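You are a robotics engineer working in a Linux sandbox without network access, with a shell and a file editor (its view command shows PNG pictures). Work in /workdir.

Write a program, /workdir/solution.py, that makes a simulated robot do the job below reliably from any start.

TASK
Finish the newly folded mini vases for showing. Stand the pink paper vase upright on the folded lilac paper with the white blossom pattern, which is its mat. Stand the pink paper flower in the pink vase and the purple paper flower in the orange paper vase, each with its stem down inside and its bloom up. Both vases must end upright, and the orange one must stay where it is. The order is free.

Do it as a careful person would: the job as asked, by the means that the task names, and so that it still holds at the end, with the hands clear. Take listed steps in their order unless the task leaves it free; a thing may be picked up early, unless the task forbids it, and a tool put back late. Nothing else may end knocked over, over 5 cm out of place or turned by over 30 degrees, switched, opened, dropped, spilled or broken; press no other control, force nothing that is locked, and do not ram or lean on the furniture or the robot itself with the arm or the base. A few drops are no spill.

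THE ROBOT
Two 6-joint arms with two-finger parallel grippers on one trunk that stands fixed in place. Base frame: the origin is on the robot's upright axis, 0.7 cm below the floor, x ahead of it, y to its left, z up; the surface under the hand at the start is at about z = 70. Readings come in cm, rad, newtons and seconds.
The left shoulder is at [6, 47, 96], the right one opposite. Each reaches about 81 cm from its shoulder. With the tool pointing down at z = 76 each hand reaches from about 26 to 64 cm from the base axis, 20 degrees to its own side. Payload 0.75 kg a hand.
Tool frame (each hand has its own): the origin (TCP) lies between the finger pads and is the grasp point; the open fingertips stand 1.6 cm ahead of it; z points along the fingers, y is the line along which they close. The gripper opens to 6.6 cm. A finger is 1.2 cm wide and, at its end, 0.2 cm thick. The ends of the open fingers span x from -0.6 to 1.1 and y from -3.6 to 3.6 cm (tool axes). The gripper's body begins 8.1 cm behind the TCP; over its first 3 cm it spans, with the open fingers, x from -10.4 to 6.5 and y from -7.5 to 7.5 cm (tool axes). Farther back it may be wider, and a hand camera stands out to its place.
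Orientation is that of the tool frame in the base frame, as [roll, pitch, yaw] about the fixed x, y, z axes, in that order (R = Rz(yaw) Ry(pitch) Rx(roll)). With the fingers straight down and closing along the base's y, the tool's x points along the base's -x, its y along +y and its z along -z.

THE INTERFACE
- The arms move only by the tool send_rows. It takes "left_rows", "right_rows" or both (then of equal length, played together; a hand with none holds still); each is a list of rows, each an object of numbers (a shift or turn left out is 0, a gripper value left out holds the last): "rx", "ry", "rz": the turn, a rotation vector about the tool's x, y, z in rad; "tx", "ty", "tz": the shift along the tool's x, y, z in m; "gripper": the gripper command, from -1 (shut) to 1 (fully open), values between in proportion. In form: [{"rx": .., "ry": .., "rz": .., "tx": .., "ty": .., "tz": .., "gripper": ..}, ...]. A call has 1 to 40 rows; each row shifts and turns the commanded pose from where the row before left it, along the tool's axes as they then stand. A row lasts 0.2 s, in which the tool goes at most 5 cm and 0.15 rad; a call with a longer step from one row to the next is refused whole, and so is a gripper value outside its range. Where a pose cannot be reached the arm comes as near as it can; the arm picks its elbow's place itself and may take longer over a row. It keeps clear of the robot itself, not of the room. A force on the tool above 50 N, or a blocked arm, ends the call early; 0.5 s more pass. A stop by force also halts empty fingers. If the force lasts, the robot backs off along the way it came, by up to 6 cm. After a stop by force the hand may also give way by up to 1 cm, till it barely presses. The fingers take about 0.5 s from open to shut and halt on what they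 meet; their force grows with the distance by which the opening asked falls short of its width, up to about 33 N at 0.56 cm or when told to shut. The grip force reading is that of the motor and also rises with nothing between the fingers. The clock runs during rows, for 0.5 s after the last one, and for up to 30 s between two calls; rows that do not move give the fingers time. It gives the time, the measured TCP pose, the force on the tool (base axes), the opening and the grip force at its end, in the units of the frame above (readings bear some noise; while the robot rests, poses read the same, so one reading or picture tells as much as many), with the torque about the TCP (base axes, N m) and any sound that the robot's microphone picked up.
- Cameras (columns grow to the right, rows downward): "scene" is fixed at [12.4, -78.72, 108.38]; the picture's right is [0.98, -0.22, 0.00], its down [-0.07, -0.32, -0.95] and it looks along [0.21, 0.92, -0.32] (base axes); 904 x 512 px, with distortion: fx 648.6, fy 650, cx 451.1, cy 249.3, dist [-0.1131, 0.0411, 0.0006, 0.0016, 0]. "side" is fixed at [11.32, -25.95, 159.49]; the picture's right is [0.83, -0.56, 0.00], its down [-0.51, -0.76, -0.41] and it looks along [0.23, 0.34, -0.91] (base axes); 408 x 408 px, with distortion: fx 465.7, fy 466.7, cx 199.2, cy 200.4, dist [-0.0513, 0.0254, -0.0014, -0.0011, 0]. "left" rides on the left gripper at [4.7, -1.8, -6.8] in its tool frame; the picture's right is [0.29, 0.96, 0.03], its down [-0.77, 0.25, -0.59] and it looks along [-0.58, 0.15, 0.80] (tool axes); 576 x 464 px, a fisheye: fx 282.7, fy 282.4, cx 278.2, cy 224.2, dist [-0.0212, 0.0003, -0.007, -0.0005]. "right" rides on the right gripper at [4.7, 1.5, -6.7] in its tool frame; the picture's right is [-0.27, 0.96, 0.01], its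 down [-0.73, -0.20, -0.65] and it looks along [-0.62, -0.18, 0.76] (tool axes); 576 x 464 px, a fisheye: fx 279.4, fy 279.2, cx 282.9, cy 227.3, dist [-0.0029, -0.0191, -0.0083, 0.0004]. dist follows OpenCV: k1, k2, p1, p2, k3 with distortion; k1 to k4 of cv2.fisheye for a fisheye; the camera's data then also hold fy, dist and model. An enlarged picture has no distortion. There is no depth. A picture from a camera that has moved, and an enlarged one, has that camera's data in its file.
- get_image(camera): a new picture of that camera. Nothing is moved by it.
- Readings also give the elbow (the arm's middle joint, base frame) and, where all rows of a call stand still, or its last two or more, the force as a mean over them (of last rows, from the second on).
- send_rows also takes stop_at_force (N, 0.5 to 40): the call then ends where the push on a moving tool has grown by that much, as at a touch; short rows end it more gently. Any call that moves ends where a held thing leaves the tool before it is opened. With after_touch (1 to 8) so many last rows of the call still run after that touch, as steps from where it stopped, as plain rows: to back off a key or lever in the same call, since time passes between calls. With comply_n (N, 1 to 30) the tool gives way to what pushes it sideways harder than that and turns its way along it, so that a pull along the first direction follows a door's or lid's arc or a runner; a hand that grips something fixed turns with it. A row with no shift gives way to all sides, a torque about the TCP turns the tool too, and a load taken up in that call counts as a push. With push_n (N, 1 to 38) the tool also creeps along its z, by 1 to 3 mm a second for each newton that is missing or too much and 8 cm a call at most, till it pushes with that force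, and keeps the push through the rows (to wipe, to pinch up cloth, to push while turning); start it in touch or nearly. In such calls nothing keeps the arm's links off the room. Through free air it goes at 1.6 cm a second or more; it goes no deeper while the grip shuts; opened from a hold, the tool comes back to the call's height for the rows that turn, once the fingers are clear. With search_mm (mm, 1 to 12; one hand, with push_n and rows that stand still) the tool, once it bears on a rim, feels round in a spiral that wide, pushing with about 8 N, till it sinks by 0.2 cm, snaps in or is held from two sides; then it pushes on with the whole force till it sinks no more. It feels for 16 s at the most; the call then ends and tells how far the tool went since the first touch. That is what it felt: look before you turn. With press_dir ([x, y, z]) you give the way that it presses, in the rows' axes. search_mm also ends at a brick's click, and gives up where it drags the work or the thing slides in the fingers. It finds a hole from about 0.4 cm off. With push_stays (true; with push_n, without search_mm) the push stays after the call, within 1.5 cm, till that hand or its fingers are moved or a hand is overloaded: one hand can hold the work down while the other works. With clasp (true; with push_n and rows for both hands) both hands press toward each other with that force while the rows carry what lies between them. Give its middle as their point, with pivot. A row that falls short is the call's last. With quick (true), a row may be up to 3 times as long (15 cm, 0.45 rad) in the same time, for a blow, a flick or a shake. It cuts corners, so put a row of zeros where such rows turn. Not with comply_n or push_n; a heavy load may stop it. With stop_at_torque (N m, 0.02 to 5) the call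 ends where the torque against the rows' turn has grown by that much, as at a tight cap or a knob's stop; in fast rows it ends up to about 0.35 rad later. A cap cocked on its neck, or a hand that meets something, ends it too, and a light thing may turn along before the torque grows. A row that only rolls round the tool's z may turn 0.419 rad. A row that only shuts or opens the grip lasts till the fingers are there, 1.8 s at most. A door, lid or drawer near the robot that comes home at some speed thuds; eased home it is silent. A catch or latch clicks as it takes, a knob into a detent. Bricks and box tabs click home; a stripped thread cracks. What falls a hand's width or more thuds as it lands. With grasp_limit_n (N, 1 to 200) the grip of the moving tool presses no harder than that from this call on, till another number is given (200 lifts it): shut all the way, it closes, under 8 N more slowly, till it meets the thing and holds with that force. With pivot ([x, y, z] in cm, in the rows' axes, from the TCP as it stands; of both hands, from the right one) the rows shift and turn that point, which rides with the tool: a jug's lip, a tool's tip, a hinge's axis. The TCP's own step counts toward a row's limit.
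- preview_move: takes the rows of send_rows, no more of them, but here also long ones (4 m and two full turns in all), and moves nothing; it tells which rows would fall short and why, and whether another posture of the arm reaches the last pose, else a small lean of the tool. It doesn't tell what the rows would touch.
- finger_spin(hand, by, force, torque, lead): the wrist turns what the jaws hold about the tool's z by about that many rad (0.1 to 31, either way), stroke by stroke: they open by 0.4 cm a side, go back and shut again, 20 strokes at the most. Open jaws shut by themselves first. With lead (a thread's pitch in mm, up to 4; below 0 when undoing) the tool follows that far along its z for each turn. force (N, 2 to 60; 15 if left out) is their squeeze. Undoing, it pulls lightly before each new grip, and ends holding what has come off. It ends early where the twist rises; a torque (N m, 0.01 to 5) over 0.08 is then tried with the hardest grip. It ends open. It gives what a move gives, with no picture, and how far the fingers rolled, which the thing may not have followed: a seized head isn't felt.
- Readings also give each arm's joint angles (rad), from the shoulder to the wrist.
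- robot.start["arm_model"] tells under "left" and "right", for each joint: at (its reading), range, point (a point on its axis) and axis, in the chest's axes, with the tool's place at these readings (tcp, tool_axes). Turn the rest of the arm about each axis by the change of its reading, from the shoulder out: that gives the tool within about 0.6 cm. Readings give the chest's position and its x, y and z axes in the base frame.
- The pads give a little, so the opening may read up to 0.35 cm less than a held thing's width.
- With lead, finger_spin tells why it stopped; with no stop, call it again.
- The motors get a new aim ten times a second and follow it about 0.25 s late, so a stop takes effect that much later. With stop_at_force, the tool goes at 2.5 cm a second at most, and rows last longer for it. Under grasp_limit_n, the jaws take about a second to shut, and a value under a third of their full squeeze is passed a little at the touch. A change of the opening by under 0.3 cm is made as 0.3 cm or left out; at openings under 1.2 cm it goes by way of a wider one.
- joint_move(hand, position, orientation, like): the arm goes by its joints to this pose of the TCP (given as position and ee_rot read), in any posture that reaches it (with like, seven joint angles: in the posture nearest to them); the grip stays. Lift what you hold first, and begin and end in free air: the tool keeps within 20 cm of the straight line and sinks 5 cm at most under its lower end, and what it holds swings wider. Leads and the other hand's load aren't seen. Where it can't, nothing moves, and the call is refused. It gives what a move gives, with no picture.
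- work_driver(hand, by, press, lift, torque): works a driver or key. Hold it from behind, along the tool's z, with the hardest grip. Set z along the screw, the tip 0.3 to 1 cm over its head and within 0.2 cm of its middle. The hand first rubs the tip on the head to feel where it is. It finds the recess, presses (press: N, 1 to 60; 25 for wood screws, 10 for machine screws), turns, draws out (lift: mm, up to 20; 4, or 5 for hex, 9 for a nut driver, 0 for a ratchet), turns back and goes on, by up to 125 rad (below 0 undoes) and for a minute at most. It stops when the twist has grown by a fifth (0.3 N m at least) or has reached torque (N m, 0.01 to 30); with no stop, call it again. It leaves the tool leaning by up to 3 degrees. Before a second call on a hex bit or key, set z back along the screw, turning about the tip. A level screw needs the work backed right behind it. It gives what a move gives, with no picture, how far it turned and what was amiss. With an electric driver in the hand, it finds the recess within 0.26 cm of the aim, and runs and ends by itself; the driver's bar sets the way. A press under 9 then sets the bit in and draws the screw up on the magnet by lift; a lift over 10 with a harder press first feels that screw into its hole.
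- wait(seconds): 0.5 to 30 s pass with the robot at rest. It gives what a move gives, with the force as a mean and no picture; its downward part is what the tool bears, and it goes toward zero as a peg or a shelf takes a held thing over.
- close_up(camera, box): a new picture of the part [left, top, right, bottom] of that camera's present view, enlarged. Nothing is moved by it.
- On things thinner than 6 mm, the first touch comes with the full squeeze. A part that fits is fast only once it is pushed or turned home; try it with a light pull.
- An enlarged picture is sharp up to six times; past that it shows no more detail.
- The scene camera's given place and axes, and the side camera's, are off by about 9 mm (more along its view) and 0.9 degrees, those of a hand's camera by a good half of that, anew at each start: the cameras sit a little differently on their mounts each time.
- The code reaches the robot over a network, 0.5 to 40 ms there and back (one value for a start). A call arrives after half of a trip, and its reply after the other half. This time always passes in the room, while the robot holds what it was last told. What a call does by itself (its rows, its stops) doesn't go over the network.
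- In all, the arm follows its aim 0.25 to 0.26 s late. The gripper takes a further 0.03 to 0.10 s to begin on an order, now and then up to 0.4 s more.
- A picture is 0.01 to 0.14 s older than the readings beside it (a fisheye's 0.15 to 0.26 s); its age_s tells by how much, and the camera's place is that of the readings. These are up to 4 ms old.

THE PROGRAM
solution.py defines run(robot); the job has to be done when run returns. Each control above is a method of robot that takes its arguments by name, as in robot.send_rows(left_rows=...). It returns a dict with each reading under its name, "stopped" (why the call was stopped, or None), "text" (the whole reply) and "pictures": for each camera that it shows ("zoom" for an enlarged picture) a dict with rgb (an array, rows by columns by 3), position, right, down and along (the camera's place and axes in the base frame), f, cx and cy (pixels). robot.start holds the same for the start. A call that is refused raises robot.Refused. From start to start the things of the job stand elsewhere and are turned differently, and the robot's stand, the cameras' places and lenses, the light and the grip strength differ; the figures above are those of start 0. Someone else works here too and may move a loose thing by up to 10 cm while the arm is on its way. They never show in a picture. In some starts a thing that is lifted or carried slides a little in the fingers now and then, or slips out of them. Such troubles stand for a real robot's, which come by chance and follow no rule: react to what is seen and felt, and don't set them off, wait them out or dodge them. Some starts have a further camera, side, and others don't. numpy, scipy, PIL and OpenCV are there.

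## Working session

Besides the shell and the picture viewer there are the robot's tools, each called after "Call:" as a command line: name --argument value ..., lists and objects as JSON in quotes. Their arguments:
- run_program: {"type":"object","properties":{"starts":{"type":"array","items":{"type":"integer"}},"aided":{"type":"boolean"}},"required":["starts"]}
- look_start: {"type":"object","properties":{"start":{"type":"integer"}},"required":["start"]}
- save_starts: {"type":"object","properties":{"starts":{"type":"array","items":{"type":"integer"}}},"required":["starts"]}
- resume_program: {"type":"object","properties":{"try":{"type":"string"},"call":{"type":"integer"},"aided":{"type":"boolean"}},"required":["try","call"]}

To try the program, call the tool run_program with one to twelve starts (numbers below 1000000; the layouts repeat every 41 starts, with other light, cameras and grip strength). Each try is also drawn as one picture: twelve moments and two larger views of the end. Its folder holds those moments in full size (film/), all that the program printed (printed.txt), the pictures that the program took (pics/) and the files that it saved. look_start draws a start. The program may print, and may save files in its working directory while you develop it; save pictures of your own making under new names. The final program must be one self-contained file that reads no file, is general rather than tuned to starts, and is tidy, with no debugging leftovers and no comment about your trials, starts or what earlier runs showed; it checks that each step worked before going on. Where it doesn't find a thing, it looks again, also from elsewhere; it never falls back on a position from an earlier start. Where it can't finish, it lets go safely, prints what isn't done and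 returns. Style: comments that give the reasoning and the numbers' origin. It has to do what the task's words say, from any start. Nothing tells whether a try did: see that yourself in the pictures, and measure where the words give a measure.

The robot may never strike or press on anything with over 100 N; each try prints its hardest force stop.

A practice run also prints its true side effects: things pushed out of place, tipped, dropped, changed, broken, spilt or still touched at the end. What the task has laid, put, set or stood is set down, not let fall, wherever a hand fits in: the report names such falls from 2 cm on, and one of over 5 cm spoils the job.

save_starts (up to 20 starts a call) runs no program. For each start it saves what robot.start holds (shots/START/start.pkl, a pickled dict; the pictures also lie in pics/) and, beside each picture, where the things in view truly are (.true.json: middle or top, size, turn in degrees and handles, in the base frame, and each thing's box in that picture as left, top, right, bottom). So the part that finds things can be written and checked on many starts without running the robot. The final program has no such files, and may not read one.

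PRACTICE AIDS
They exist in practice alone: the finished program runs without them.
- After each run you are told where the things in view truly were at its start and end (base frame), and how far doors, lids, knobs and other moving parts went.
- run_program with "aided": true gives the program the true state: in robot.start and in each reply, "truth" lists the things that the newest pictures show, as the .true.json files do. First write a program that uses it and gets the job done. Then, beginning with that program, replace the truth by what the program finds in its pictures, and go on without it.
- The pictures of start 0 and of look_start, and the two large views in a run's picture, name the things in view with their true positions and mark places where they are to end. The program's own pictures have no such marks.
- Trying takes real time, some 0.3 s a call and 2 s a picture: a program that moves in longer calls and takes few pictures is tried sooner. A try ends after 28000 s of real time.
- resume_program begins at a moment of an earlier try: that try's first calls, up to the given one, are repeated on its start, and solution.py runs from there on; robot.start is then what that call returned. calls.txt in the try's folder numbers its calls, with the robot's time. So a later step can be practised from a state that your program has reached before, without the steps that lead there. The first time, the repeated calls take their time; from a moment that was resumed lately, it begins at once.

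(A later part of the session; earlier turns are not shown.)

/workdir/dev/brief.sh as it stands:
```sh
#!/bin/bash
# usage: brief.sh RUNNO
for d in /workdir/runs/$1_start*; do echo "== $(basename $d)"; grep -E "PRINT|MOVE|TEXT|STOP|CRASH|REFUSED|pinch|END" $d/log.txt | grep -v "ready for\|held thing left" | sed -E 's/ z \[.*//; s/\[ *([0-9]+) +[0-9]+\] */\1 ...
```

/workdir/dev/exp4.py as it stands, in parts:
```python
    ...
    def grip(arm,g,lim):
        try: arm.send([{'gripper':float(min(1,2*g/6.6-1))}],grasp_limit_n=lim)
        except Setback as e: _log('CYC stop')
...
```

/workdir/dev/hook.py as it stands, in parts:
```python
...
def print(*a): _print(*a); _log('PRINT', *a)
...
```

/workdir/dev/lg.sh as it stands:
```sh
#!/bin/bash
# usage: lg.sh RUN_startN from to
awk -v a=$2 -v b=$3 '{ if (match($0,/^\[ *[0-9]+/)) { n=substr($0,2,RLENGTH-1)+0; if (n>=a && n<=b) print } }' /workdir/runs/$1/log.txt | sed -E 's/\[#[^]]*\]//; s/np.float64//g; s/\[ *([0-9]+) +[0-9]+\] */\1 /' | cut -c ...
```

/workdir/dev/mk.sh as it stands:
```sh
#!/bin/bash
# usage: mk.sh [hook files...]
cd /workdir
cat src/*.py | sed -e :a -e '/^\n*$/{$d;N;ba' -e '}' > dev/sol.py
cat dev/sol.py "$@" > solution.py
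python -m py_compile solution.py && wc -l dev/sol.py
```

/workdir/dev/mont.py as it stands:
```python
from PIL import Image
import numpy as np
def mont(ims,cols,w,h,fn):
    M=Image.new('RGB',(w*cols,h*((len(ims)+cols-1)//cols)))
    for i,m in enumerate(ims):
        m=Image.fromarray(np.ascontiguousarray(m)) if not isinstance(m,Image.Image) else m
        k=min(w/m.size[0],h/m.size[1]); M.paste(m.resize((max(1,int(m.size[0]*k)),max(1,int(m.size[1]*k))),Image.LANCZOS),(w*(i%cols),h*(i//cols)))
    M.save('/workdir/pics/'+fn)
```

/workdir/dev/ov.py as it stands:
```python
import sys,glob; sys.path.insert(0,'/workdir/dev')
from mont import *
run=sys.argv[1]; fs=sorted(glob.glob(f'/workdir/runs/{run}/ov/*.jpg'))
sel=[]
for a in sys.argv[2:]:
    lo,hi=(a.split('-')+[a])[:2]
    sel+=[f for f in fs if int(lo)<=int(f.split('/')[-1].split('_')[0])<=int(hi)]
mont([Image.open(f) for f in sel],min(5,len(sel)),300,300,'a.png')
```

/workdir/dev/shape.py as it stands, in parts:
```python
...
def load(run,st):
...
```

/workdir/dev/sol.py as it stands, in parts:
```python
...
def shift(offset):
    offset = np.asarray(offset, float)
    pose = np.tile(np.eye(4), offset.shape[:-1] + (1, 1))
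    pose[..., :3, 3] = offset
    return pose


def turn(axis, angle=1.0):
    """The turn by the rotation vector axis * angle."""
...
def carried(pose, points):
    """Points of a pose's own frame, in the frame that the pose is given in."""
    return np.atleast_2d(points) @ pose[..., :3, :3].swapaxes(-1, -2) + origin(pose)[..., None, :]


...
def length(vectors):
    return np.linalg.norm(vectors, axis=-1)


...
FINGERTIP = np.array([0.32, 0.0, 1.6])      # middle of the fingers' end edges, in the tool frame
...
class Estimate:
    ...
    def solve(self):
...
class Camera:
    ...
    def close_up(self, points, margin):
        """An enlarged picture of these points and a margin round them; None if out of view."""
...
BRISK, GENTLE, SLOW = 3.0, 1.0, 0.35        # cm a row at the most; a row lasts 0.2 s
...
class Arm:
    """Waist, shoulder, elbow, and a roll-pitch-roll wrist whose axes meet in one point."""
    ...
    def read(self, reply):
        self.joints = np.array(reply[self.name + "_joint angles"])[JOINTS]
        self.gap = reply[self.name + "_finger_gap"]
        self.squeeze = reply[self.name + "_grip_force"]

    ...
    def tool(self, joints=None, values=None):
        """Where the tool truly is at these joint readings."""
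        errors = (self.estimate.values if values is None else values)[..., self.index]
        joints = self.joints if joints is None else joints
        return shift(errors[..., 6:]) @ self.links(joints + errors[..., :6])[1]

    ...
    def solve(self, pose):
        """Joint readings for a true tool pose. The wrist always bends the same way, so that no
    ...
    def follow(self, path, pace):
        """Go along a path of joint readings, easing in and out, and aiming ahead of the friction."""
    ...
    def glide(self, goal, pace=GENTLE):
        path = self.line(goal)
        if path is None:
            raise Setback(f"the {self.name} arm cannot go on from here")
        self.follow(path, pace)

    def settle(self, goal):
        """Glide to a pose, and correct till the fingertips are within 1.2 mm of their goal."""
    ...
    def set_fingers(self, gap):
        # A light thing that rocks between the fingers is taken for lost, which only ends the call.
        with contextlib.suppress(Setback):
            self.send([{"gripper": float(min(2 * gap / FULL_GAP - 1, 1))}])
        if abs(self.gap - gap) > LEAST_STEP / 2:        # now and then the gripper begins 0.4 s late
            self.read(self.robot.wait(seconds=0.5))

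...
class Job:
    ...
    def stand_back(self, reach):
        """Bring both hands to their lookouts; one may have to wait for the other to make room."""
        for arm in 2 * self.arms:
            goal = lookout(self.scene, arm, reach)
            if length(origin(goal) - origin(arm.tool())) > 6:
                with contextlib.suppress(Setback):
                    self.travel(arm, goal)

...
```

Call:
run_program --starts '[4,6,8,11,15,16,17,21]' --aided true

```text
start 4: the program ran to its end; ended at 325 s after 412 calls; force stops 0; side effects: none; picture: runs/036_start4/film.png
truly, at the start (base frame, cm): pink paper vase middle [31.0, -14.5, 73.8], turned -122.0 degrees; lilac blossom paper middle [37.9, -34.6, 71.1], its own corners [[45.2, -31.8, 71.0], [35.5, -42.1, 71.0], [35.5, -42.1, 71.0], [45.2, -31.7, 71.0]], 51% lying open; purple paper flower middle [30.4, -2.6, 71.6], turned 98.0 degrees; orange paper vase top [44.1, 3.6, 71.2], turned -128.0 degrees; pink paper flower middle [26.5, -27.0, 71.6], turned 113.0 degrees; pink paper vase top [31.0, -14.5, 71.2], turned -122.0 degrees; orange paper vase middle [44.1, 3.6, 73.8], turned -128.0 degrees; red paper cube figure middle [39.8, -51.8, 72.1], turned -134.0 degrees; yellow paper cube figure middle [35.9, -56.5, 72.3], turned -4.0 degrees; red pencil middle [54.9, -57.9, 71.6], turned -140.0 degrees; glue stick cap middle [46.8, -70.3, 78.2], turned -100.0 degrees; orange pencil middle [55.6, -59.3, 71.6], turned -140.0 degrees; cotton swab middle [57.6, -16.2, 74.4], turned -164.0 degrees; cotton swab middle [57.7, -16.5, 74.4], turned -46.0 degrees; cotton swab middle [58.3, -16.2, 74.4], turned -51.0 degrees; blue pencil middle [57.1, -60.1, 71.6], turned -140.0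 degrees
truly, at the end (base frame, cm): pink paper vase middle [37.6, -34.5, 73.9], turned -135.0 degrees; lilac blossom paper middle [37.9, -34.6, 71.1], its own corners [[45.2, -31.7, 71.0], [35.5, -42.1, 71.0], [35.5, -42.1, 71.1], [45.2, -31.7, 71.1]], 51% lying open; purple paper flower middle [44.8, 4.2, 75.8], turned 12.0 degrees; orange paper vase top [44.1, 3.9, 71.2], turned -129.0 degrees; pink paper flower middle [38.3, -34.3, 75.9], turned 3.0 degrees; pink paper vase top [37.5, -34.4, 71.3], turned -135.0 degrees; yellow paper cube figure middle [35.9, -56.5, 72.3], turned -4.0 degrees; red paper cube figure middle [39.8, -51.8, 72.1], turned -134.0 degrees; bone folder middle [19.5, -53.8, 71.3], turned 4.0 degrees; eraser middle [16.4, -60.5, 71.5], turned -86.0 degrees; glue stick cap middle [46.8, -70.3, 78.2], turned -100.0 degrees; black felt pen cap middle [20.2, -68.0, 71.6], turned -127.0 degrees; black felt pen middle [24.0, -70.9, 71.6], turned -127.0 degrees; glue stick middle [46.8, -70.3, 74.7], turned -100.0 degrees; pink felt pen cap middle [17.6, -71.9, 71.6], turned -120.0 degrees; pink felt pen middle [21.7, -74.2, 71.6], turned -120.0 degrees
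Setback: the pink flower is no longer where it was.
Setback: the pink flower cannot be stood in the pink vase as they are.
Setback: the pink flower cannot be stood in the pink vase as they are.
Both vases are ready for showing.

start 6: the program ran to its end; ended at 300 s after 358 calls; force stops 0; side effects: none; picture: runs/036_start6/film.png
truly, at the start (base frame, cm): pink paper vase middle [31.0, -7.3, 79.6], turned -156.0 degrees; lilac blossom paper middle [65.4, -11.3, 76.8], its own corners [[68.7, -3.4, 76.6], [69.5, -18.8, 76.6], [69.5, -18.8, 76.7], [68.7, -3.4, 76.7]], 51% lying open; purple paper flower middle [43.9, 10.4, 77.2], turned 44.0 degrees; orange paper vase top [54.6, -1.8, 76.8], turned 149.0 degrees; pink paper flower middle [46.2, -22.1, 77.2], turned 56.0 degrees; pink paper vase top [31.0, -7.3, 76.8], turned -156.0 degrees; orange paper vase middle [54.6, -1.8, 79.6], turned 149.0 degrees; cotton swab middle [64.0, 4.6, 80.7], turned -102.0 degrees; cotton swab middle [64.4, 5.4, 80.7], turned 11.0 degrees; cotton swab middle [64.3, 4.6, 80.7], turned 16.0 degrees; cotton swab middle [64.9, 5.6, 80.7], turned -5.0 degrees; cotton swab middle [64.7, 4.0, 80.7], turned -11.0 degrees; cotton swab middle [64.9, 4.2, 80.7], turned -55.0 degrees; cotton swab middle [65.0, 4.7, 80.7], turned -68.0 degrees; cotton swab middle [65.2, 3.9, 81.1], turned 14.0 degrees; cotton swab middle [65.3, 4.6, 80.6], turned -23.0 degrees
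truly, at the end (base frame, cm): pink paper vase middle [65.4, -11.0, 79.7], turned -103.0 degrees; lilac blossom paper middle [65.4, -11.3, 76.7], its own corners [[68.7, -3.5, 76.6], [69.5, -18.9, 76.6], [69.5, -18.9, 76.7], [68.7, -3.5, 76.7]], 51% lying open; purple paper flower middle [55.3, -1.8, 81.8], turned 8.0 degrees; orange paper vase top [54.5, -1.9, 76.8], turned 149.0 degrees; pink paper flower middle [66.3, -10.8, 81.8], turned 19.0 degrees; pink paper vase top [65.3, -11.0, 76.9], turned -103.0 degrees; bone folder middle [57.1, -40.9, 76.9], turned -5.0 degrees; red origami paper middle [57.1, 35.6, 76.7], its own corners [[48.5, 42.3, 76.6], [50.4, 27.0, 77.0], [65.7, 28.9, 76.6], [63.8, 44.2, 77.0]], 100% lying open
Both vases are ready for showing.

start 8: the program ran to its end; ended at 311 s after 340 calls; force stops 0; side effects: none; picture: runs/036_start8/film.png
truly, at the start (base frame, cm): pink paper vase middle [43.7, -32.0, 79.8], turned 176.0 degrees; lilac blossom paper middle [68.7, -37.3, 77.2], its own corners [[71.8, -29.3, 77.1], [73.1, -44.6, 77.1], [73.1, -44.6, 77.1], [71.7, -29.3, 77.1]], 51% lying open; purple paper flower middle [35.5, -11.7, 77.6], turned -176.0 degrees; orange paper vase top [45.1, -3.5, 77.3], turned -133.0 degrees; pink paper flower middle [56.2, -51.8, 77.6], turned -108.0 degrees; pink paper vase top [43.7, -32.0, 77.3], turned 176.0 degrees; orange paper vase middle [45.1, -3.5, 79.8], turned -133.0 degrees; red origami paper middle [58.9, 9.2, 77.1], its own corners [[50.1, 15.6, 77.1], [52.5, 0.4, 77.4], [67.7, 2.8, 77.1], [65.3, 18.0, 77.4]], 100% lying open; cotton swab middle [68.8, -11.1, 81.1], turned -90.0 degrees; cotton swab middle [69.0, -10.3, 81.2], turned 24.0 degrees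; cotton swab middle [69.1, -11.0, 81.1], turned 29.0 degrees; cotton swab middle [69.6, -11.5, 81.2], turned 2.0 degrees; cotton swab middle [69.7, -11.3, 81.2], turned -42.0 degrees; cotton swab middle [70.1, -11.5, 81.6], turned 27.0 degrees
truly, at the end (base frame, cm): pink paper vase middle [67.1, -38.2, 80.0], turned 79.0 degrees; lilac blossom paper middle [68.7, -37.3, 77.2], its own corners [[71.7, -29.3, 77.1], [73.0, -44.7, 77.1], [73.0, -44.7, 77.1], [71.7, -29.3, 77.2]], 51% lying open; purple paper flower middle [45.6, -3.2, 81.9], turned 15.0 degrees; orange paper vase top [44.9, -3.4, 77.3], turned -132.0 degrees; pink paper flower middle [67.9, -38.0, 81.9], turned 21.0 degrees; pink paper vase top [67.0, -38.2, 77.4], turned 79.0 degrees; orange paper vase middle [44.9, -3.4, 79.8], turned -132.0 degrees
truly, parts that move: ink pad lid turns from 0 (shut) to 120 (open) degrees: -0 at the start, -0 to -0 on the way, -0 at the end
Both vases are ready for showing.

start 11: the program ran to its end; ended at 294 s after 333 calls; force stops 0; side effects: none; picture: runs/036_start11/film.png
truly, at the start (base frame, cm): pink paper vase middle [39.5, 15.7, 82.2], turned 21.0 degrees; lilac blossom paper middle [67.5, 15.7, 79.6], its own corners [[70.7, 23.9, 79.5], [71.9, 8.0, 79.5], [71.9, 8.0, 79.5], [70.6, 23.9, 79.5]], 51% lying open; purple paper flower middle [33.3, 31.4, 80.0], turned -48.0 degrees; orange paper vase top [63.4, 44.3, 79.7], turned -67.0 degrees; pink paper flower middle [47.6, 6.2, 80.0], turned 77.0 degrees; pink paper vase top [39.5, 15.7, 79.7], turned 21.0 degrees; bone folder middle [58.1, -16.3, 79.8], turned -61.0 degrees; orange paper vase middle [63.4, 44.3, 82.2], turned -67.0 degrees; cotton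 swab middle [67.7, 38.4, 83.7], turned -117.0 degrees; cotton swab middle [68.0, 38.3, 83.7], turned 1.0 degrees; cotton swab middle [68.3, 37.5, 83.8], turned -26.0 degrees; cotton swab middle [68.3, 39.0, 83.8], turned -4.0 degrees; cotton swab middle [68.5, 38.2, 83.8], turned -86.0 degrees; cotton swab middle [68.8, 37.3, 84.2], turned -1.0 degrees; cotton swab middle [68.5, 37.7, 83.8], turned -70.0 degrees; cotton swab middle [68.7, 37.5, 83.8], turned 46.0 degrees
truly, at the end (base frame, cm): pink paper vase middle [67.0, 15.7, 82.4], turned 123.0 degrees; lilac blossom paper middle [67.4, 15.7, 79.6], its own corners [[70.7, 23.9, 79.5], [71.7, 8.0, 79.5], [71.7, 8.0, 79.6], [70.7, 23.9, 79.5]], 51% lying open; purple paper flower middle [63.7, 44.2, 84.5], turned -14.0 degrees; orange paper vase top [63.1, 44.2, 79.7], turned -65.0 degrees; pink paper flower middle [67.9, 15.8, 84.4], turned -4.0 degrees; pink paper vase top [67.0, 15.6, 79.8], turned 123.0 degrees; orange paper vase middle [63.1, 44.2, 82.2], turned -65.0 degrees; cotton swab middle [67.7, 38.4, 83.7], turned -117.0 degrees; cotton swab middle [68.3, 39.0, 83.8], turned -4.0 degrees; red origami paper middle [57.8, 63.8, 79.5], its own corners [[48.8, 70.5, 79.5], [51.1, 54.8, 79.8], [66.8, 57.1, 79.5], [64.5, 72.8, 79.8]], 100% lying open; cotton swab middle [68.5, 38.2, 83.8], turned -86.0 degrees; cotton swab middle [68.8, 37.3, 84.2], turned -1.0 degrees; cotton swab middle [68.8, 38.6, 83.8], turned -29.0 degrees
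Both vases are ready for showing.

start 15: the program ran to its end; ended at 364 s after 402 calls; force stops 0; side effects: none; picture: runs/036_start15/film.png
truly, at the start (base frame, cm): pink paper vase middle [55.3, -31.1, 84.7], turned 136.0 degrees; lilac blossom paper middle [70.5, -43.9, 81.6], its own corners [[75.3, -36.4, 81.5], [73.3, -52.4, 81.5], [73.3, -52.4, 81.5], [75.3, -36.4, 81.5]], 51% lying open; purple paper flower middle [46.6, -24.4, 82.1], turned -79.0 degrees; orange paper vase top [68.2, -14.3, 81.7], turned -100.0 degrees; pink paper flower middle [69.9, -59.7, 82.1], turned -60.0 degrees; pink paper vase top [55.3, -31.1, 81.7], turned 136.0 degrees
truly, at the end (base frame, cm): pink paper vase middle [70.2, -43.9, 84.8], turned 155.0 degrees; lilac blossom paper middle [70.5, -43.9, 81.5], its own corners [[75.3, -36.4, 81.5], [73.3, -52.4, 81.5], [73.3, -52.4, 81.5], [75.3, -36.4, 81.5]], 51% lying open; purple paper flower middle [67.3, -14.8, 87.1], turned -144.0 degrees; orange paper vase top [68.0, -14.5, 81.7], turned -106.0 degrees; pink paper flower middle [70.8, -43.9, 87.6], turned -17.0 degrees; pink paper vase top [70.1, -43.8, 81.8], turned 155.0 degrees
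Both vases are ready for showing.

start 16: the program ran to its end; ended at 302 s after 337 calls; force stops 0; side effects: none; picture: runs/036_start16/film.png
truly, at the start (base frame, cm): pink paper vase middle [42.5, -3.2, 80.2], turned -63.0 degrees; lilac blossom paper middle [67.6, -15.0, 77.5], its own corners [[71.2, -7.2, 77.4], [71.4, -22.7, 77.4], [71.3, -22.7, 77.4], [71.2, -7.2, 77.4]], 51% lying open; purple paper flower middle [44.8, 7.9, 78.0], turned 53.0 degrees; orange paper vase top [53.0, 18.3, 77.6], turned 0.0 degrees; pink paper flower middle [43.8, -13.7, 78.0], turned -127.0 degrees; pink paper vase top [42.5, -3.2, 77.6], turned -63.0 degrees; orange paper vase middle [53.0, 18.3, 80.2], turned 0.0 degrees
truly, at the end (base frame, cm): pink paper vase middle [67.2, -14.8, 80.3], turned -16.0 degrees; lilac blossom paper middle [67.6, -15.0, 77.5], its own corners [[71.2, -7.2, 77.4], [71.4, -22.7, 77.4], [71.4, -22.8, 77.4], [71.2, -7.3, 77.5]], 51% lying open; purple paper flower middle [53.6, 18.4, 82.2], turned -40.0 degrees; orange paper vase top [53.0, 18.7, 77.6], turned 0.0 degrees; pink paper flower middle [67.8, -14.6, 82.5], turned 21.0 degrees; pink paper vase top [67.1, -14.8, 77.7], turned -16.0 degrees; orange paper vase middle [53.0, 18.7, 80.2], turned 0.0 degrees; bone folder middle [56.0, -45.4, 77.7], turned -53.0 degrees
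Both vases are ready for showing.

start 17: the program ran to its end; ended at 355 s after 392 calls; force stops 0; side effects: none; picture: runs/036_start17/film.png
truly, at the start (base frame, cm): pink paper vase middle [46.0, 8.0, 83.5], turned -35.0 degrees; lilac blossom paper middle [66.8, 15.0, 80.8], its own corners [[70.1, 23.2, 80.7], [71.1, 7.3, 80.7], [71.1, 7.3, 80.7], [70.1, 23.2, 80.7]], 51% lying open; purple paper flower middle [30.9, 29.8, 81.2], turned 174.0 degrees; orange paper vase top [37.9, 18.6, 80.8], turned -164.0 degrees; pink paper flower middle [41.2, -17.3, 81.2], turned 103.0 degrees; pink paper vase top [46.0, 8.0, 80.8], turned -35.0 degrees; orange paper vase middle [37.9, 18.6, 83.5], turned -164.0 degrees; cotton swab middle [63.4, 31.0, 85.1], turned -61.0 degrees; bone folder middle [62.0, -12.5, 81.0], turned 14.0 degrees; cotton swab middle [63.7, 30.9, 84.6], turned -170.0 degrees; cotton swab middle [63.8, 30.7, 84.7], turned -117.0 degrees; cotton swab middle [64.1, 31.4, 84.7], turned -143.0 degrees; cotton swab middle [64.1, 31.1, 84.6], turned -98.0 degrees; cotton swab middle [64.2, 30.9, 84.4], turned -104.0 degrees; cotton swab middle [64.2, 31.2, 84.3], turned -129.0 degrees; red paper vase middle [64.0, 31.3, 83.0], turned -120.0 degrees
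truly, at the end (base frame, cm): pink paper vase middle [65.5, 16.1, 83.6], turned -80.0 degrees; lilac blossom paper middle [66.8, 15.1, 80.7], its own corners [[70.3, 23.2, 80.7], [71.0, 7.2, 80.7], [71.0, 7.2, 80.7], [70.3, 23.2, 80.7]], 51% lying open; purple paper flower middle [38.3, 18.6, 86.0], turned 13.0 degrees; orange paper vase top [37.9, 18.6, 80.8], turned -164.0 degrees; pink paper flower middle [66.0, 15.7, 85.9], turned -38.0 degrees; pink paper vase top [65.4, 16.1, 81.0], turned -80.0 degrees; orange paper vase middle [37.9, 18.6, 83.5], turned -164.0 degrees; red origami paper middle [57.8, 63.5, 80.7], its own corners [[48.8, 70.4, 80.7], [51.0, 54.6, 81.0], [66.8, 56.7, 80.7], [64.7, 72.5, 81.0]], 100% lying open; cotton swab middle [63.7, 30.9, 84.6], turned -170.0 degrees; cotton swab middle [64.1, 31.4, 84.7], turned -143.0 degrees; cotton swab middle [63.8, 30.7, 84.7], turned -117.0 degrees; cotton swab middle [64.1, 31.1, 84.6], turned -98.0 degrees; cotton swab middle [64.2, 31.2, 84.3], turned -129.0 degrees; cotton swab middle [64.2, 30.9, 84.4], turned -104.0 degrees; red paper vase middle [64.0, 31.3, 83.0], turned -120.0 degrees; wooden plaque middle [55.4, -27.7, 80.9], turned -85.0 degrees
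Both vases are ready for showing.

start 21: the program ran to its end; ended at 394 s after 425 calls; force stops 0; side effects: none; picture: runs/036_start21/film.png
truly, at the start (base frame, cm): pink paper vase middle [38.2, 4.2, 72.8], turned -101.0 degrees; lilac blossom paper middle [49.7, 7.6, 70.2], its own corners [[52.6, 14.9, 70.0], [53.6, 0.8, 70.0], [53.6, 0.8, 70.1], [52.6, 14.9, 70.1]], 51% lying open; purple paper flower middle [24.3, 15.7, 70.6], turned -96.0 degrees; orange paper vase top [32.6, 14.6, 70.2], turned -158.0 degrees; pink paper flower middle [48.9, -6.8, 70.6], turned 40.0 degrees; pink paper vase top [38.2, 4.2, 70.2], turned -101.0 degrees; cotton swab middle [58.3, 21.7, 73.8], turned -32.0 degrees; cotton swab middle [58.0, 22.8, 73.4], turned -149.0 degrees; cotton swab middle [58.0, 22.0, 73.4], turned -58.0 degrees; cotton swab middle [58.2, 22.6, 73.4], turned -30.0 degrees; orange paper vase middle [32.6, 14.6, 72.8], turned -158.0 degrees; cotton swab middle [58.3, 22.0, 73.4], turned -101.0 degrees; cotton swab middle [58.5, 22.4, 73.5], turned -117.0 degrees; cotton swab middle [58.3, 21.8, 73.5], turned 15.0 degrees; cotton swab middle [58.7, 23.0, 73.4], turned -35.0 degrees; cotton swab middle [58.8, 22.5, 73.5], turned -61.0 degrees
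truly, at the end (base frame, cm): pink paper vase middle [49.4, 7.9, 72.9], turned -145.0 degrees; lilac blossom paper middle [49.7, 7.6, 70.1], its own corners [[52.6, 14.9, 70.0], [53.6, 0.8, 70.0], [53.6, 0.8, 70.1], [52.6, 14.9, 70.1]], 51% lying open; purple paper flower middle [33.2, 14.1, 74.8], turned -35.0 degrees; orange paper vase top [32.6, 14.6, 70.2], turned -158.0 degrees; pink paper flower middle [50.2, 8.0, 74.9], turned -3.0 degrees; pink paper vase top [49.4, 7.8, 70.3], turned -145.0 degrees; red origami paper middle [41.4, 50.6, 70.0], its own corners [[33.4, 56.6, 70.0], [35.4, 42.6, 70.3], [49.4, 44.6, 70.0], [47.4, 58.6, 70.3]], 100% lying open; green origami paper middle [40.5, 70.0, 70.0], its own corners [[33.6, 77.2, 70.4], [33.3, 63.0, 70.0], [47.5, 62.8, 70.4], [47.7, 76.9, 70.0]], 100% lying open; bone folder middle [41.2, -20.0, 70.3], turned 144.0 degrees; wooden plaque middle [41.8, -34.5, 70.2], turned -102.0 degrees; yellow origami paper middle [58.8, 52.8, 70.0], its own corners [[52.0, 60.1, 70.4], [51.5, 45.9, 70.0], [65.6, 45.5, 70.4], [66.1, 59.6, 70.0]], 100% lying open
truly, parts that move: ink pad lid turns from 0 (shut) to 120 (open) degrees: -0 at the start, -0 to -0 on the way, -0 at the end
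Both vases are ready for showing.
```

```bash
cd /workdir && dev/brief.sh 036
```

```text
== 036_start11
28 pink vase left OnMat cost 0.3|66 p 4.25:0.1 4.00:1.4 d -0.04 low 0.65|126 pink flower left InVase cost 0.2|159 p 1.72:0.0 1.54:4.3 d 0.03 low 0.04|209 REL a v2/0.0 f80/z1.8 v2/0.1 f80/z-0.6 v2/0.0 f80/z-0.6|230 purple flower left InVase cost 0.6|262 p 1.83:0.1 1.61:1.6 d -0.01 low 0.31|312 REL b v0/0.0 f76/z1.2 v0/0.1 f63/z-0.1 v0/0.1 f63/z-0.1|333 END real 501 cpu 50|
== 036_start15
30 pink vase right OnMat cost 0.3|61 p 4.40:0.0 4.19:1.5 d -0.03 low 0.79|122 pink flower right OnTable cost 3.6|159 p 1.74:0.2 1.55:1.5 d -0.00 low 0.15|198 pink flower right InVase cost 0.0|237 p 1.77:0.1 1.58:1.7 d -0.01 low 0.28|276 REL b v2/0.0 f78/z1.5 v1/0.1 f67/z0.2 v1/0.0 f67/z0.1|297 purple flower right InVase cost 2.8|332 p 1.75:0.1 1.58:1.4 d 0.01 low 0.19|381 REL a v0/0.0 f79/z1.2 v18/1.3 f91/z1.6 v0/0.3 f107/z-0.6|402 END real 573 cpu 61|
== 036_start16
24 pink vase right OnMat cost 0.6|66 p 3.97:0.9 4.09:1.1 d -0.05 low 0.82|125 pink flower right InVase cost 1.5|164 p 1.71:0.2 1.55:3.6 d 0.05 low 0.23|204 REL a v3/0.0 f79/z1.4 v2/0.2 f72/z-0.4 v2/0.2 f72/z-0.4|225 purple flower left InVase cost 1.4|265 p 1.81:0.1 1.58:1.2 d -0.02 low 0.39|316 REL b v0/0.0 f80/z1.1 v0/0.3 f96/z-0.8 v0/0.4 f81/z-0.8|337 END real 462 cpu 47|
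== 036_start17
23 pink vase left OnMat cost 5.4|61 p 4.14:0.2 3.88:1.3 d -0.06 low 1.24|111 pink flower right OnTable cost 3.5|147 p 1.78:0.0 1.57:2.4 d -0.01 low 0.29|183 pink flower left InVase cost 0.4|225 p 1.82:0.0 1.61:1.4 d -0.01 low 0.01|276 REL a v2/0.0 f77/z1.1 v21/1.8 f69/z0.2 v2/1.1 f69/z-0.4|297 purple flower left InVase cost 0.1|331 p 1.78:0.0 1.57:2.3 d -0.01 low 0.19|371 REL b v0/0.0 f80/z1.6 v0/0.0 f68/z0.2 v0/0.0 f68/z0.2|392 END real 601 cpu 57|
== 036_start21
25 pink vase left OnMat cost 0.5|76 p 4.17:0.0 3.95:2.3 d 0.00 low 0.43|128 pink flower right OnTable cost 3.3|173 p 1.77:0.1 1.56:2.8 d 0.00 low -0.03|213 pink flower left InVase cost 0.1|252 p 1.80:0.0 1.56:1.6 d -0.02 low 0.30|302 REL b v2/0.0 f79/z1.6 v1/0.1 f69/z-0.1 v2/0.1 f82/z-0.6|323 purple flower left InVase cost 9.2|362 p 1.84:0.0 1.60:1.1 d -0.03 low 0.20|404 REL a v0/0.0 f80/z1.6 v0/0.0 f103/z-0.7 v0/0.0 f103/z-0.7|425 END real 577 cpu 55|
== 036_start4
22 pink vase right OnMat cost 0.0|67 p 4.30:0.1 4.06:1.7 d -0.04 low 0.85|124 pink flower right OnTable cost 3.2|139 Setback: the pink flower is no longer where it was.|160 pink flower right InVase cost 0.1|196 p 1.78:0.1 1.56:2.3 d -0.00 low 0.24|237 REL a v3/0.0 f77/z1.5 v2/0.1 f66/z0.2 v2/0.1 f79/z-0.6|258 Setback: the pink flower cannot be stood in the pink vase as they are.|278 Setback: the pink flower cannot be stood in the pink vase as they are.|298 purple flower left InVase cost 0.9|339 p 1.81:0.0 1.59:1.8 d -0.01 low 0.29|391 REL b v0/0.0 f80/z1.3 v0/0.1 f79/z-0.7 v0/0.3 f80/z-0.7|412 END real 561 cpu 63|
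== 036_start6
23 pink vase right OnMat cost 0.8|71 p 4.15:0.0 3.92:1.6 d -0.03 low 0.97|124 pink flower right InVase cost 0.6|159 p 1.80:0.0 1.57:1.6 d -0.03 low 0.74|196 p 1.80:0.1 1.57:1.8 d -0.03 low 0.25|231 REL b v2/0.0 f78/z1.5 v2/0.0 f103/z-0.8 v2/0.0 f103/z-0.8|252 purple flower left InVase cost 0.4|290 p 1.69:0.0 1.55:3.7 d 0.07 low 0.40|337 REL a v0/0.0 f80/z1.3 v0/0.0 f97/z-0.8 v0/0.0 f97/z-0.8|358 END real 478 cpu 49|
== 036_start8
24 pink vase right OnMat cost 0.0|72 p 4.05:0.1 3.83:2.3 d 0.00 low 0.82|126 pink flower right InVase cost 0.0|162 p 1.76:0.0 1.53:1.9 d -0.01 low 0.53|204 REL a v3/0.0 f77/z1.7 v3/0.1 f103/z-0.6 v3/0.1 f103/z-0.6|225 purple flower right InVase cost 0.5|268 p 1.76:0.0 1.54:1.9 d -0.01 low 0.44|319 REL b v0/0.0 f79/z1.7 v0/0.3 f73/z-0.6 v0/0.2 f73/z-0.6|340 END real 484 cpu 49|
```

```bash
cd /workdir && cp -r src src_036
grep "pink flower\|pink vase" runs/036_start4/log.txt | tail -9 | cut -c1-220; dev/lg.sh 036_start6 125 170 170; python dev/ov.py 036_start4 249-252 289-292
```

```text
[254   215]   note pink flower planted True [#251:0.75/0.75 #252:0.88/0.88 #253:- #254:0.81/0.81] err scene:1.4 side:1.1 of 3 at [41.3, -33.6, 75.7] tilt 81 TRUE off [3.0, 0.7, -0.2] tilt 79
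[258   215] PRINT Setback: the pink flower cannot be stood in the pink vase as they are.
[270   215]   note pink vase True [#267:0.67/0.67 #268:0.86/0.86 #269:0.33/0.88 #270:0.70/0.70] err scene:0.7 right:0.8 left:1.4 side:0.4 of 4 at [38.1, -34.7, 73.9] tilt 2 TRUE off [0.5, -0.2, 0.0] tilt 2
[274   215]   note pink flower planted True [#271:0.75/0.75 #272:0.88/0.88 #273:- #274:0.81/0.81] err scene:1.4 side:1.1 of 3 at [41.3, -33.6, 75.7] tilt 81 TRUE off [3.0, 0.7, -0.2] tilt 79
[278   215] PRINT Setback: the pink flower cannot be stood in the pink vase as they are.
[290   215]   note pink vase True [#287:0.66/0.66 #288:0.86/0.86 #289:0.32/0.82 #290:0.71/0.71] err scene:0.7 right:0.8 left:1.1 side:0.5 of 4 at [38.1, -34.7, 73.9] tilt 2 TRUE off [0.5, -0.2, 0.0] tilt 2
[294   215]   note pink flower planted True [#291:0.76/0.76 #292:0.87/0.87 #293:- #294:0.88/0.88] err right:2.1 side:1.1 of 3 at [38.8, -34.5, 76.1] tilt 80 TRUE off [0.5, -0.2, 0.2] tilt 79
[404   321]   note pink vase True [#401:0.66/0.66 #402:0.86/0.86 #403:0.71/0.71 #404:0.71/0.71] err scene:0.7 right:0.6 left:2.0 side:0.7 of 4 at [38.0, -34.5, 74.0] tilt 2 TRUE off [0.4, -0.0, 0.1] tilt 2
[408   321]   note pink flower planted True [#405:0.76/0.76 #406:0.88/0.88 #407:0.97/0.97 #408:0.80/0.80] err right:1.6 left:2.5 of 4 at [38.8, -34.5, 76.2] tilt 79 TRUE off [0.5, -0.2, 0.3] tilt 79
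125 travel right [47.3, -20.9, 85.4] off [-0.05, 0.12, 0.02] q [0.61, 0.83, 0.99, -0.1, 1.67, -0.55]
126 fingers #126:1.00/1.00 [(0.8)]
131 note pink flower True  err scene:1.3 right:2.0 left:1.2 side:1.2 of 4 at [46.8, -22.5, 77.3] tilt 0 TRUE off [0.6, -0.4, 0.1] tilt 0
136 settle 5 calls; off [-0.04, -0.02, -0.04] F [11.2, 8.3, -7.0]
140 note pink flower True  err scene:1.3 right:1.5 left:1.5 side:0.8 of 4 at [46.8, -22.5, 77.3] tilt 0 TRUE off [0.6, -0.4, 0.1] tilt 0
141 settle 1 calls; off [0.03, 0.08, 0.05] F [2.9, 3.3, 4.1]
145 note pink flower True  err scene:1.7 right:1.3 left:1.6 side:0.8 of 4 at [46.8, -22.4, 77.4] tilt 0 TRUE off [0.6, -0.3, 0.2] tilt 0
147 settle 2 calls; off [0.02, 0.08, 0.04] F [5.8, 3.4, -7.9]
159 pinch 1.87:0.1 1.62:0.0 1.80:0.0 1.57:1.6 True d -0.03 low 0.74
164 note pink flower held True  err scene:1.4 left:1.3 side:2.3 of 4 at [46.9, -22.2, 77.4] tilt 0 TRUE off [0.7, -0.3, 0.2] tilt 0 tip [-0.22, 0.31, 3.23] z [-0.32, -0.1
170 note pink flower True  err scene:1.0 right:1.5 left:1.5 side:0.5 of 4 at [46.9, -22.2, 77.4] tilt 0 TRUE off [0.7, -0.3, 0.2] tilt 0
```

View /workdir/pics/a.png

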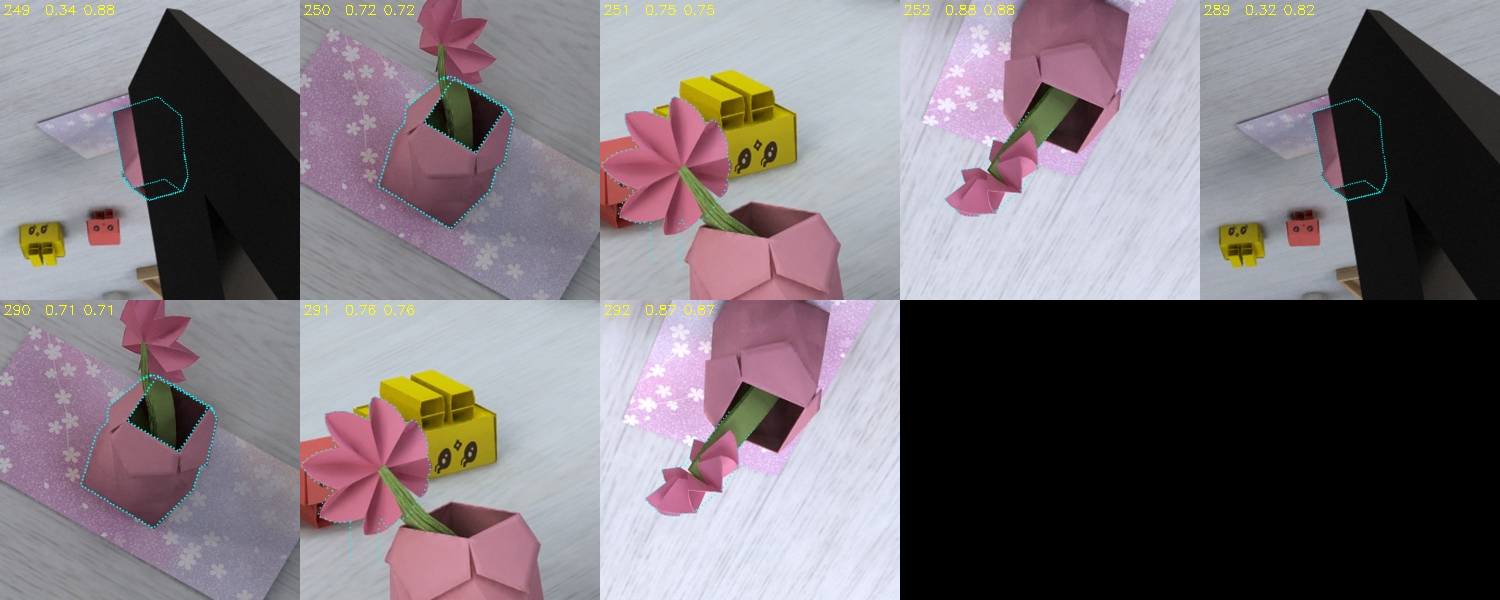

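```bash
cd /workdir && python - <<'E'
import pickle,numpy as np,glob
np.set_printoptions(linewidth=200,suppress=True,precision=0)
k=0
for f in sorted(glob.glob('runs/036_start*/mv.pkl')):
    mv=pickle.load(open(f,'rb'))
    for a,b in zip(mv,mv[1:]):
        if a[0]==b[0] and 8<=b[1]-a[1]<20 and k<22:
            k+=1; print(f[14:16],a[1],b[1]-a[1],'lead',(a[5]-a[6])*1e3,'last',(a[6]-a[2])*1e3,'creep',(b[2]-a[6])*1e3)
E
```

```text
11 50 17 lead [ -2. -25.  14.  15. -10.  -7.] last [-1.  0.  0.  0.  0. -5.] creep [  0.   0.   9.   5. -14.  -7.]
11 73 9 lead [  3.  12. -11.  -3.   2.  -3.] last [   39.   386.  -777. -1151.  -407. -3821.] creep [0. 0. 0. 0. 0. 0.]
11 87 9 lead [ -1. -30.  -7.  -3.  -0.  -1.] last [-2.  1. -5. -5.  2.  7.] creep [0. 0. 0. 0. 0. 0.]
11 147 13 lead [  1. -29.   9.  -0.  -5.  -9.] last [ 0.  0.  0. -8. -3.  0.] creep [ 0.  0.  4. -6.  2. -7.]
11 165 9 lead [  0.  13. -11.  -7.  -1.   8.] last [ -262.    60.  -320.   159.  -297. -2501.] creep [0. 0. 0. 0. 0. 0.]
11 179 9 lead [  1. -35.  -7.  -3.  -2.  -0.] last [ 0.  0. -4. -2. -9. -4.] creep [0. 0. 0. 0. 0. 0.]
11 193 9 lead [ -1. -39.   8.   2. -10.  -6.] last [ 0. -1. -4. -5.  2.  7.] creep [0. 0. 0. 0. 0. 0.]
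11 253 10 lead [  6. -23.   9.   0.   5.  -1.] last [ 1. -5.  8.  5. -5.  0.] creep [2. 0. 2. 0. 0. 0.]
11 268 9 lead [  3.   6.   5. -12.  -7.   6.] last [ -705.   -12.  -283.   930.  -665. -1080.] creep [0. 0. 0. 0. 0. 0.]
11 282 9 lead [  7. -29.  -5. -16.  -3.  17.] last [ 2. -2.  9.  2. -5.  0.] creep [0. 0. 0. 0. 0. 0.]
11 296 9 lead [  3.   6. -14. -16.  -4.  10.] last [ -2.   0.  -3. -11.  -7.  11.] creep [0. 0. 0. 0. 0. 0.]
15 51 11 lead [ -1. -29.  -6.   6.   5.  -1.] last [0. 0. 0. 0. 0. 9.] creep [-2.  0. -5.  0.  6.  3.]
15 69 9 lead [  0. -10.  17.  -3. -14.  -0.] last [-357.  452. -874.  480.  411. 5310.] creep [0. 0. 0. 0. 0. 0.]
15 83 9 lead [ -0. -53.  26.  -5. -20.   1.] last [ 0.  0.  9. -2. -1.  0.] creep [0. 0. 0. 0. 0. 0.]
15 147 13 lead [ -2. -39.  12. -17.  -5.  10.] last [  0.   0.  12. -11. -14.  16.] creep [-1.  0.  4. -5. -1.  1.]
15 225 13 lead [ -0.   0.   4.   8. -11.   5.] last [0. 2. 0. 3. 0. 5.] creep [ 0.  0.  0.  3. -5. -1.]
15 243 9 lead [-1.  2. -1. -7. -6.  5.] last [-209.  -69. -141. -274. -557. 2069.] creep [0. 0. 0. 0. 0. 0.]
15 254 9 lead [  1. -45.  12.  -8.  -9.   4.] last [ 2. -5.  5. -5. -2. -5.] creep [0. 0. 0. 0. 0. 0.]
15 263 9 lead [  2.  -3.  18. -11. -14.   9.] last [  8.  18.  89. -87. -63. 129.] creep [0. 0. 0. 0. 0. 0.]
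15 320 13 lead [ 4.  2. -0.  8. -2. -3.] last [ 2.  3. -3. 11.  2. -7.] creep [ 0.  2.  0.  7.  0. -5.]
15 338 8 lead [  1.  -4.   6.  -3. -14.   7.] last [  276.   305.  -670. -1295.  -434.  -466.] creep [0. 0. 0. 0. 0. 0.]
15 351 9 lead [  2. -50.  15. -17. -12.  23.] last [ 0.  0.  2. -3. -1.  7.] creep [0. 0. 0. 0. 0. 0.]
```

```bash
cd /workdir && cat > dev/exp12.py <<'E'

def run(robot):
    np.set_printoptions(linewidth=200, suppress=True, precision=0)
    job = Job(robot); rng = np.random.default_rng(0); arm = job.arms[1]; f = open('o.txt', 'w')
    T = shift((55, -25, 92)) @ turn(Z, .5) @ turn(Y, np.pi - .5)
    arm.follow(arm.solve(T), BRISK)
    for k in range(8):
        arm.glide(shift(rng.normal(0, 1.5, 3)) @ T, SLOW); q0 = arm.joints; o = []
        for i in range(5):
            if k % 2: arm.read(robot.wait(seconds=0.5))
            else: arm.set_fingers(arm.gap - .225)
            o.append((arm.joints - q0) * 1e3)
        print('wait' if k % 2 else 'fing', 'lead', (arm.aim - q0) * 1e3, o[0], o[1], o[2], o[4], file=f)
    print(list(robot.close_up(camera='right', box=[10, 10, 200, 200]).keys()), file=f)
    f.close()
E
dev/mk.sh dev/exp12.py
```

```text
1541 dev/sol.py
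```

Call:
run_program --starts '[15]' --aided true

```text
start 15: the program ran to its end; ended at 80 s after 70 calls; force stops 0; side effects: pink vase lies mostly off the cloth; picture: runs/037_start15/film.png
truly, at the start (base frame, cm): pink paper vase middle [55.3, -31.1, 84.7], turned 136.0 degrees; lilac blossom paper middle [70.5, -43.9, 81.6], its own corners [[75.3, -36.4, 81.5], [73.3, -52.4, 81.5], [73.3, -52.4, 81.5], [75.3, -36.4, 81.5]], 51% lying open; purple paper flower middle [46.6, -24.4, 82.1], turned -79.0 degrees; orange paper vase top [68.2, -14.3, 81.7], turned -100.0 degrees; pink paper flower middle [69.9, -59.7, 82.1], turned -60.0 degrees; pink paper vase top [55.3, -31.1, 81.7], turned 136.0 degrees
truly, at the end (base frame, cm): pink paper vase middle [55.3, -31.1, 84.7], turned 136.0 degrees; lilac blossom paper middle [70.5, -43.9, 81.6], its own corners [[75.3, -36.4, 81.5], [73.3, -52.4, 81.5], [73.3, -52.4, 81.5], [75.3, -36.4, 81.5]], 51% lying open; purple paper flower middle [46.6, -24.4, 82.1], turned -79.0 degrees; orange paper vase top [68.2, -14.3, 81.7], turned -100.0 degrees; pink paper flower middle [69.9, -59.7, 82.1], turned -60.0 degrees; pink paper vase top [55.3, -31.1, 81.7], turned 136.0 degrees; orange paper vase middle [68.2, -14.3, 84.7], turned -100.0 degrees; cotton swab middle [82.8, -27.9, 85.5], turned -104.0 degrees; cotton swab middle [83.1, -28.0, 85.5], turned 15.0 degrees; cotton swab middle [83.2, -27.2, 85.5], turned 10.0 degrees; cotton swab middle [83.6, -27.9, 85.5], turned -72.0 degrees; cotton swab middle [83.5, -28.6, 85.5], turned -12.0 degrees; cotton swab middle [83.7, -27.0, 85.5], turned -6.0 degrees; cotton swab middle [83.8, -27.5, 85.6], turned -16.0 degrees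; cotton swab middle [83.7, -28.4, 85.5], turned -56.0 degrees; cotton swab middle [83.8, -27.9, 85.5], turned -69.0 degrees
```

```bash
cd /workdir && cat runs/037_start15/o.txt
```

```text
fing lead [ -0. -41.   3.   3. -12.   3.] [ 0. -5.  0.  0. -6.  4.] [ 0. -5.  0.  0. -6.  4.] [ 0. -5.  0.  0. -6.  4.] [ 0. -5.  0.  0. -6.  4.]
wait lead [ -1. -40.  13.   2. -15.   3.] [0. 0. 0. 0. 0. 0.] [0. 0. 0. 0. 0. 0.] [0. 0. 0. 0. 0. 0.] [0. 0. 0. 0. 0. 0.]
fing lead [ 5.  4. -5.  2. -3.  7.] [ 0.  1. -1.  0.  0.  2.] [ 2.  1. -1.  0.  0.  2.] [ 2.  1. -1.  0.  0.  2.] [ 2.  1. -1.  0.  0.  2.]
wait lead [ -3. -35.   7.   9.  -8.   1.] [0. 0. 0. 0. 0. 0.] [0. 0. 0. 0. 0. 0.] [0. 0. 0. 0. 0. 0.] [0. 0. 0. 0. 0. 0.]
fing lead [  4. -34.  10.   6. -11.   4.] [0. 0. 0. 0. 0. 2.] [ 0.  0.  0.  0. -2.  2.] [ 0.  0.  0.  0. -2.  2.] [ 0.  0.  0.  0. -2.  2.]
wait lead [-2.  4. -3.  7. -4. -5.] [0. 0. 0. 0. 0. 0.] [0. 0. 0. 0. 0. 0.] [0. 0. 0. 0. 0. 0.] [0. 0. 0. 0. 0. 0.]
fing lead [ 2.  3. -5.  5. -5.  1.] [0. 0. 0. 0. 0. 0.] [0. 0. 0. 0. 0. 0.] [0. 0. 0. 0. 0. 0.] [0. 0. 0. 0. 0. 0.]
wait lead [-2.  0. -7.  2. -1.  5.] [0. 0. 0. 0. 0. 0.] [0. 0. 0. 0. 0. 0.] [0. 0. 0. 0. 0. 0.] [0. 0. 0. 0. 0. 0.]
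['stopped', 'text', '1.08 times; it has an f, cx and cy of its own', 'truth', 'pictures']
```

```bash
cd /workdir && cat > dev/exp12.py <<'E'

def run(robot):
    np.set_printoptions(linewidth=200, suppress=True, precision=1)
    job = Job(robot); rng = np.random.default_rng(0); arm = job.arms[1]; f = open('o.txt', 'w')
    send = Arm.send
    for P, yaw in (((55, -25, 92), .5), ((45, -5, 90), 2.0)):
      T = shift(P) @ turn(Z, yaw) @ turn(Y, np.pi - .5)
      job.stand_back(24)
      arm.follow(arm.solve(T), BRISK)
      for extra in (0, 1, 3):
        cr = []; ns = []; sh = []
        for k in range(10):
            cnt = [0]
            def s2(self, rows): cnt[0] += 1; send(self, rows + [{'tx': 0.0}] * extra)
            Arm.send = s2
            G = shift(rng.normal(0, 1.5, 3)) @ T
            arm.settle(G); q0 = arm.joints; t0 = carried(arm.tool(), FINGERTIP)[0]; ns.append(cnt[0])
            Arm.send = send
            for i in range(3): arm.set_fingers(arm.gap - .225 if arm.gap > 2 else 6)
            cr.append(abs(arm.joints - q0) * 1e3); sh.append(length(carried(arm.tool(), FINGERTIP)[0] - t0))
        print(extra, 'calls', ns, 'creep', np.mean(cr, 0), 'mm', np.array(sh) * 10, file=f)
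    f.close()
E
dev/mk.sh dev/exp12.py
```

```text
1541 dev/sol.py
```

Call:
run_program --starts '[16]' --aided true

```text
start 16: the program ran to its end; ended at 747 s after 550 calls; force stops 0; side effects: pink vase lies mostly off the cloth; picture: runs/038_start16/film.png
truly, at the start (base frame, cm): pink paper vase middle [42.5, -3.2, 80.2], turned -63.0 degrees; lilac blossom paper middle [67.6, -15.0, 77.5], its own corners [[71.2, -7.2, 77.4], [71.4, -22.7, 77.4], [71.3, -22.7, 77.4], [71.2, -7.2, 77.4]], 51% lying open; purple paper flower middle [44.8, 7.9, 78.0], turned 53.0 degrees; orange paper vase top [53.0, 18.3, 77.6], turned 0.0 degrees; pink paper flower middle [43.8, -13.7, 78.0], turned -127.0 degrees; pink paper vase top [42.5, -3.2, 77.6], turned -63.0 degrees; orange paper vase middle [53.0, 18.3, 80.2], turned 0.0 degrees
truly, at the end (base frame, cm): pink paper vase middle [42.5, -3.2, 80.2], turned -63.0 degrees; lilac blossom paper middle [67.6, -15.0, 77.5], its own corners [[71.2, -7.2, 77.4], [71.4, -22.7, 77.4], [71.3, -22.7, 77.4], [71.2, -7.2, 77.4]], 51% lying open; purple paper flower middle [44.8, 7.9, 78.0], turned 53.0 degrees; orange paper vase top [53.0, 18.3, 77.6], turned 0.0 degrees; pink paper flower middle [43.8, -13.7, 78.0], turned -127.0 degrees; pink paper vase top [42.5, -3.2, 77.6], turned -63.0 degrees; orange paper vase middle [53.0, 18.3, 80.2], turned 0.0 degrees; cotton swab middle [71.0, 13.4, 81.7], turned -32.0 degrees; cotton swab middle [70.7, 13.8, 81.3], turned -57.0 degrees; cotton swab middle [70.9, 13.8, 81.3], turned -101.0 degrees; cotton swab middle [71.3, 13.4, 81.2], turned -140.0 degrees; cotton swab middle [71.5, 13.3, 81.3], turned -88.0 degrees; cotton swab middle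 [70.8, 14.4, 81.3], turned -30.0 degrees; cotton swab middle [70.7, 14.7, 81.3], turned -149.0 degrees; cotton swab middle [71.5, 13.8, 81.2], turned -69.0 degrees; cotton swab middle [71.4, 14.0, 81.3], turned -114.0 degrees
```

```bash
cd /workdir && cat runs/038_start16/o.txt
```

```text
0 calls [5, 6, 6, 3, 1, 2, 1, 5, 1, 1] creep [0.  0.  0.4 0.4 0.2 0. ] mm [0.3 0.  0.  0.  0.7 0.  1.  0.  0.  0. ]
1 calls [1, 1, 1, 1, 3, 4, 4, 4, 1, 2] creep [0.  0.  0.2 0.  0.  0. ] mm [0. 0. 0. 0. 0. 0. 1. 0. 0. 0.]
3 calls [6, 6, 1, 6, 1, 3, 1, 1, 1, 4] creep [0.  0.  0.2 0.  0.  0. ] mm [0. 0. 0. 0. 0. 0. 0. 0. 1. 0.]
0 calls [6, 6, 6, 6, 1, 3, 5, 1, 2, 6] creep [0.  0.2 0.3 0.  0.2 0. ] mm [0.  0.  0.  0.8 0.  0.  0.4 0.4 0.4 0. ]
1 calls [2, 6, 6, 4, 2, 1, 1, 1, 5, 4] creep [0. 0. 0. 0. 0. 0.] mm [0. 0. 0. 0. 0. 0. 0. 0. 0. 0.]
3 calls [3, 2, 5, 6, 2, 6, 1, 1, 1, 1] creep [0. 0. 0. 0. 0. 0.] mm [0. 0. 0. 0. 0. 0. 0. 0. 0. 0.]
```

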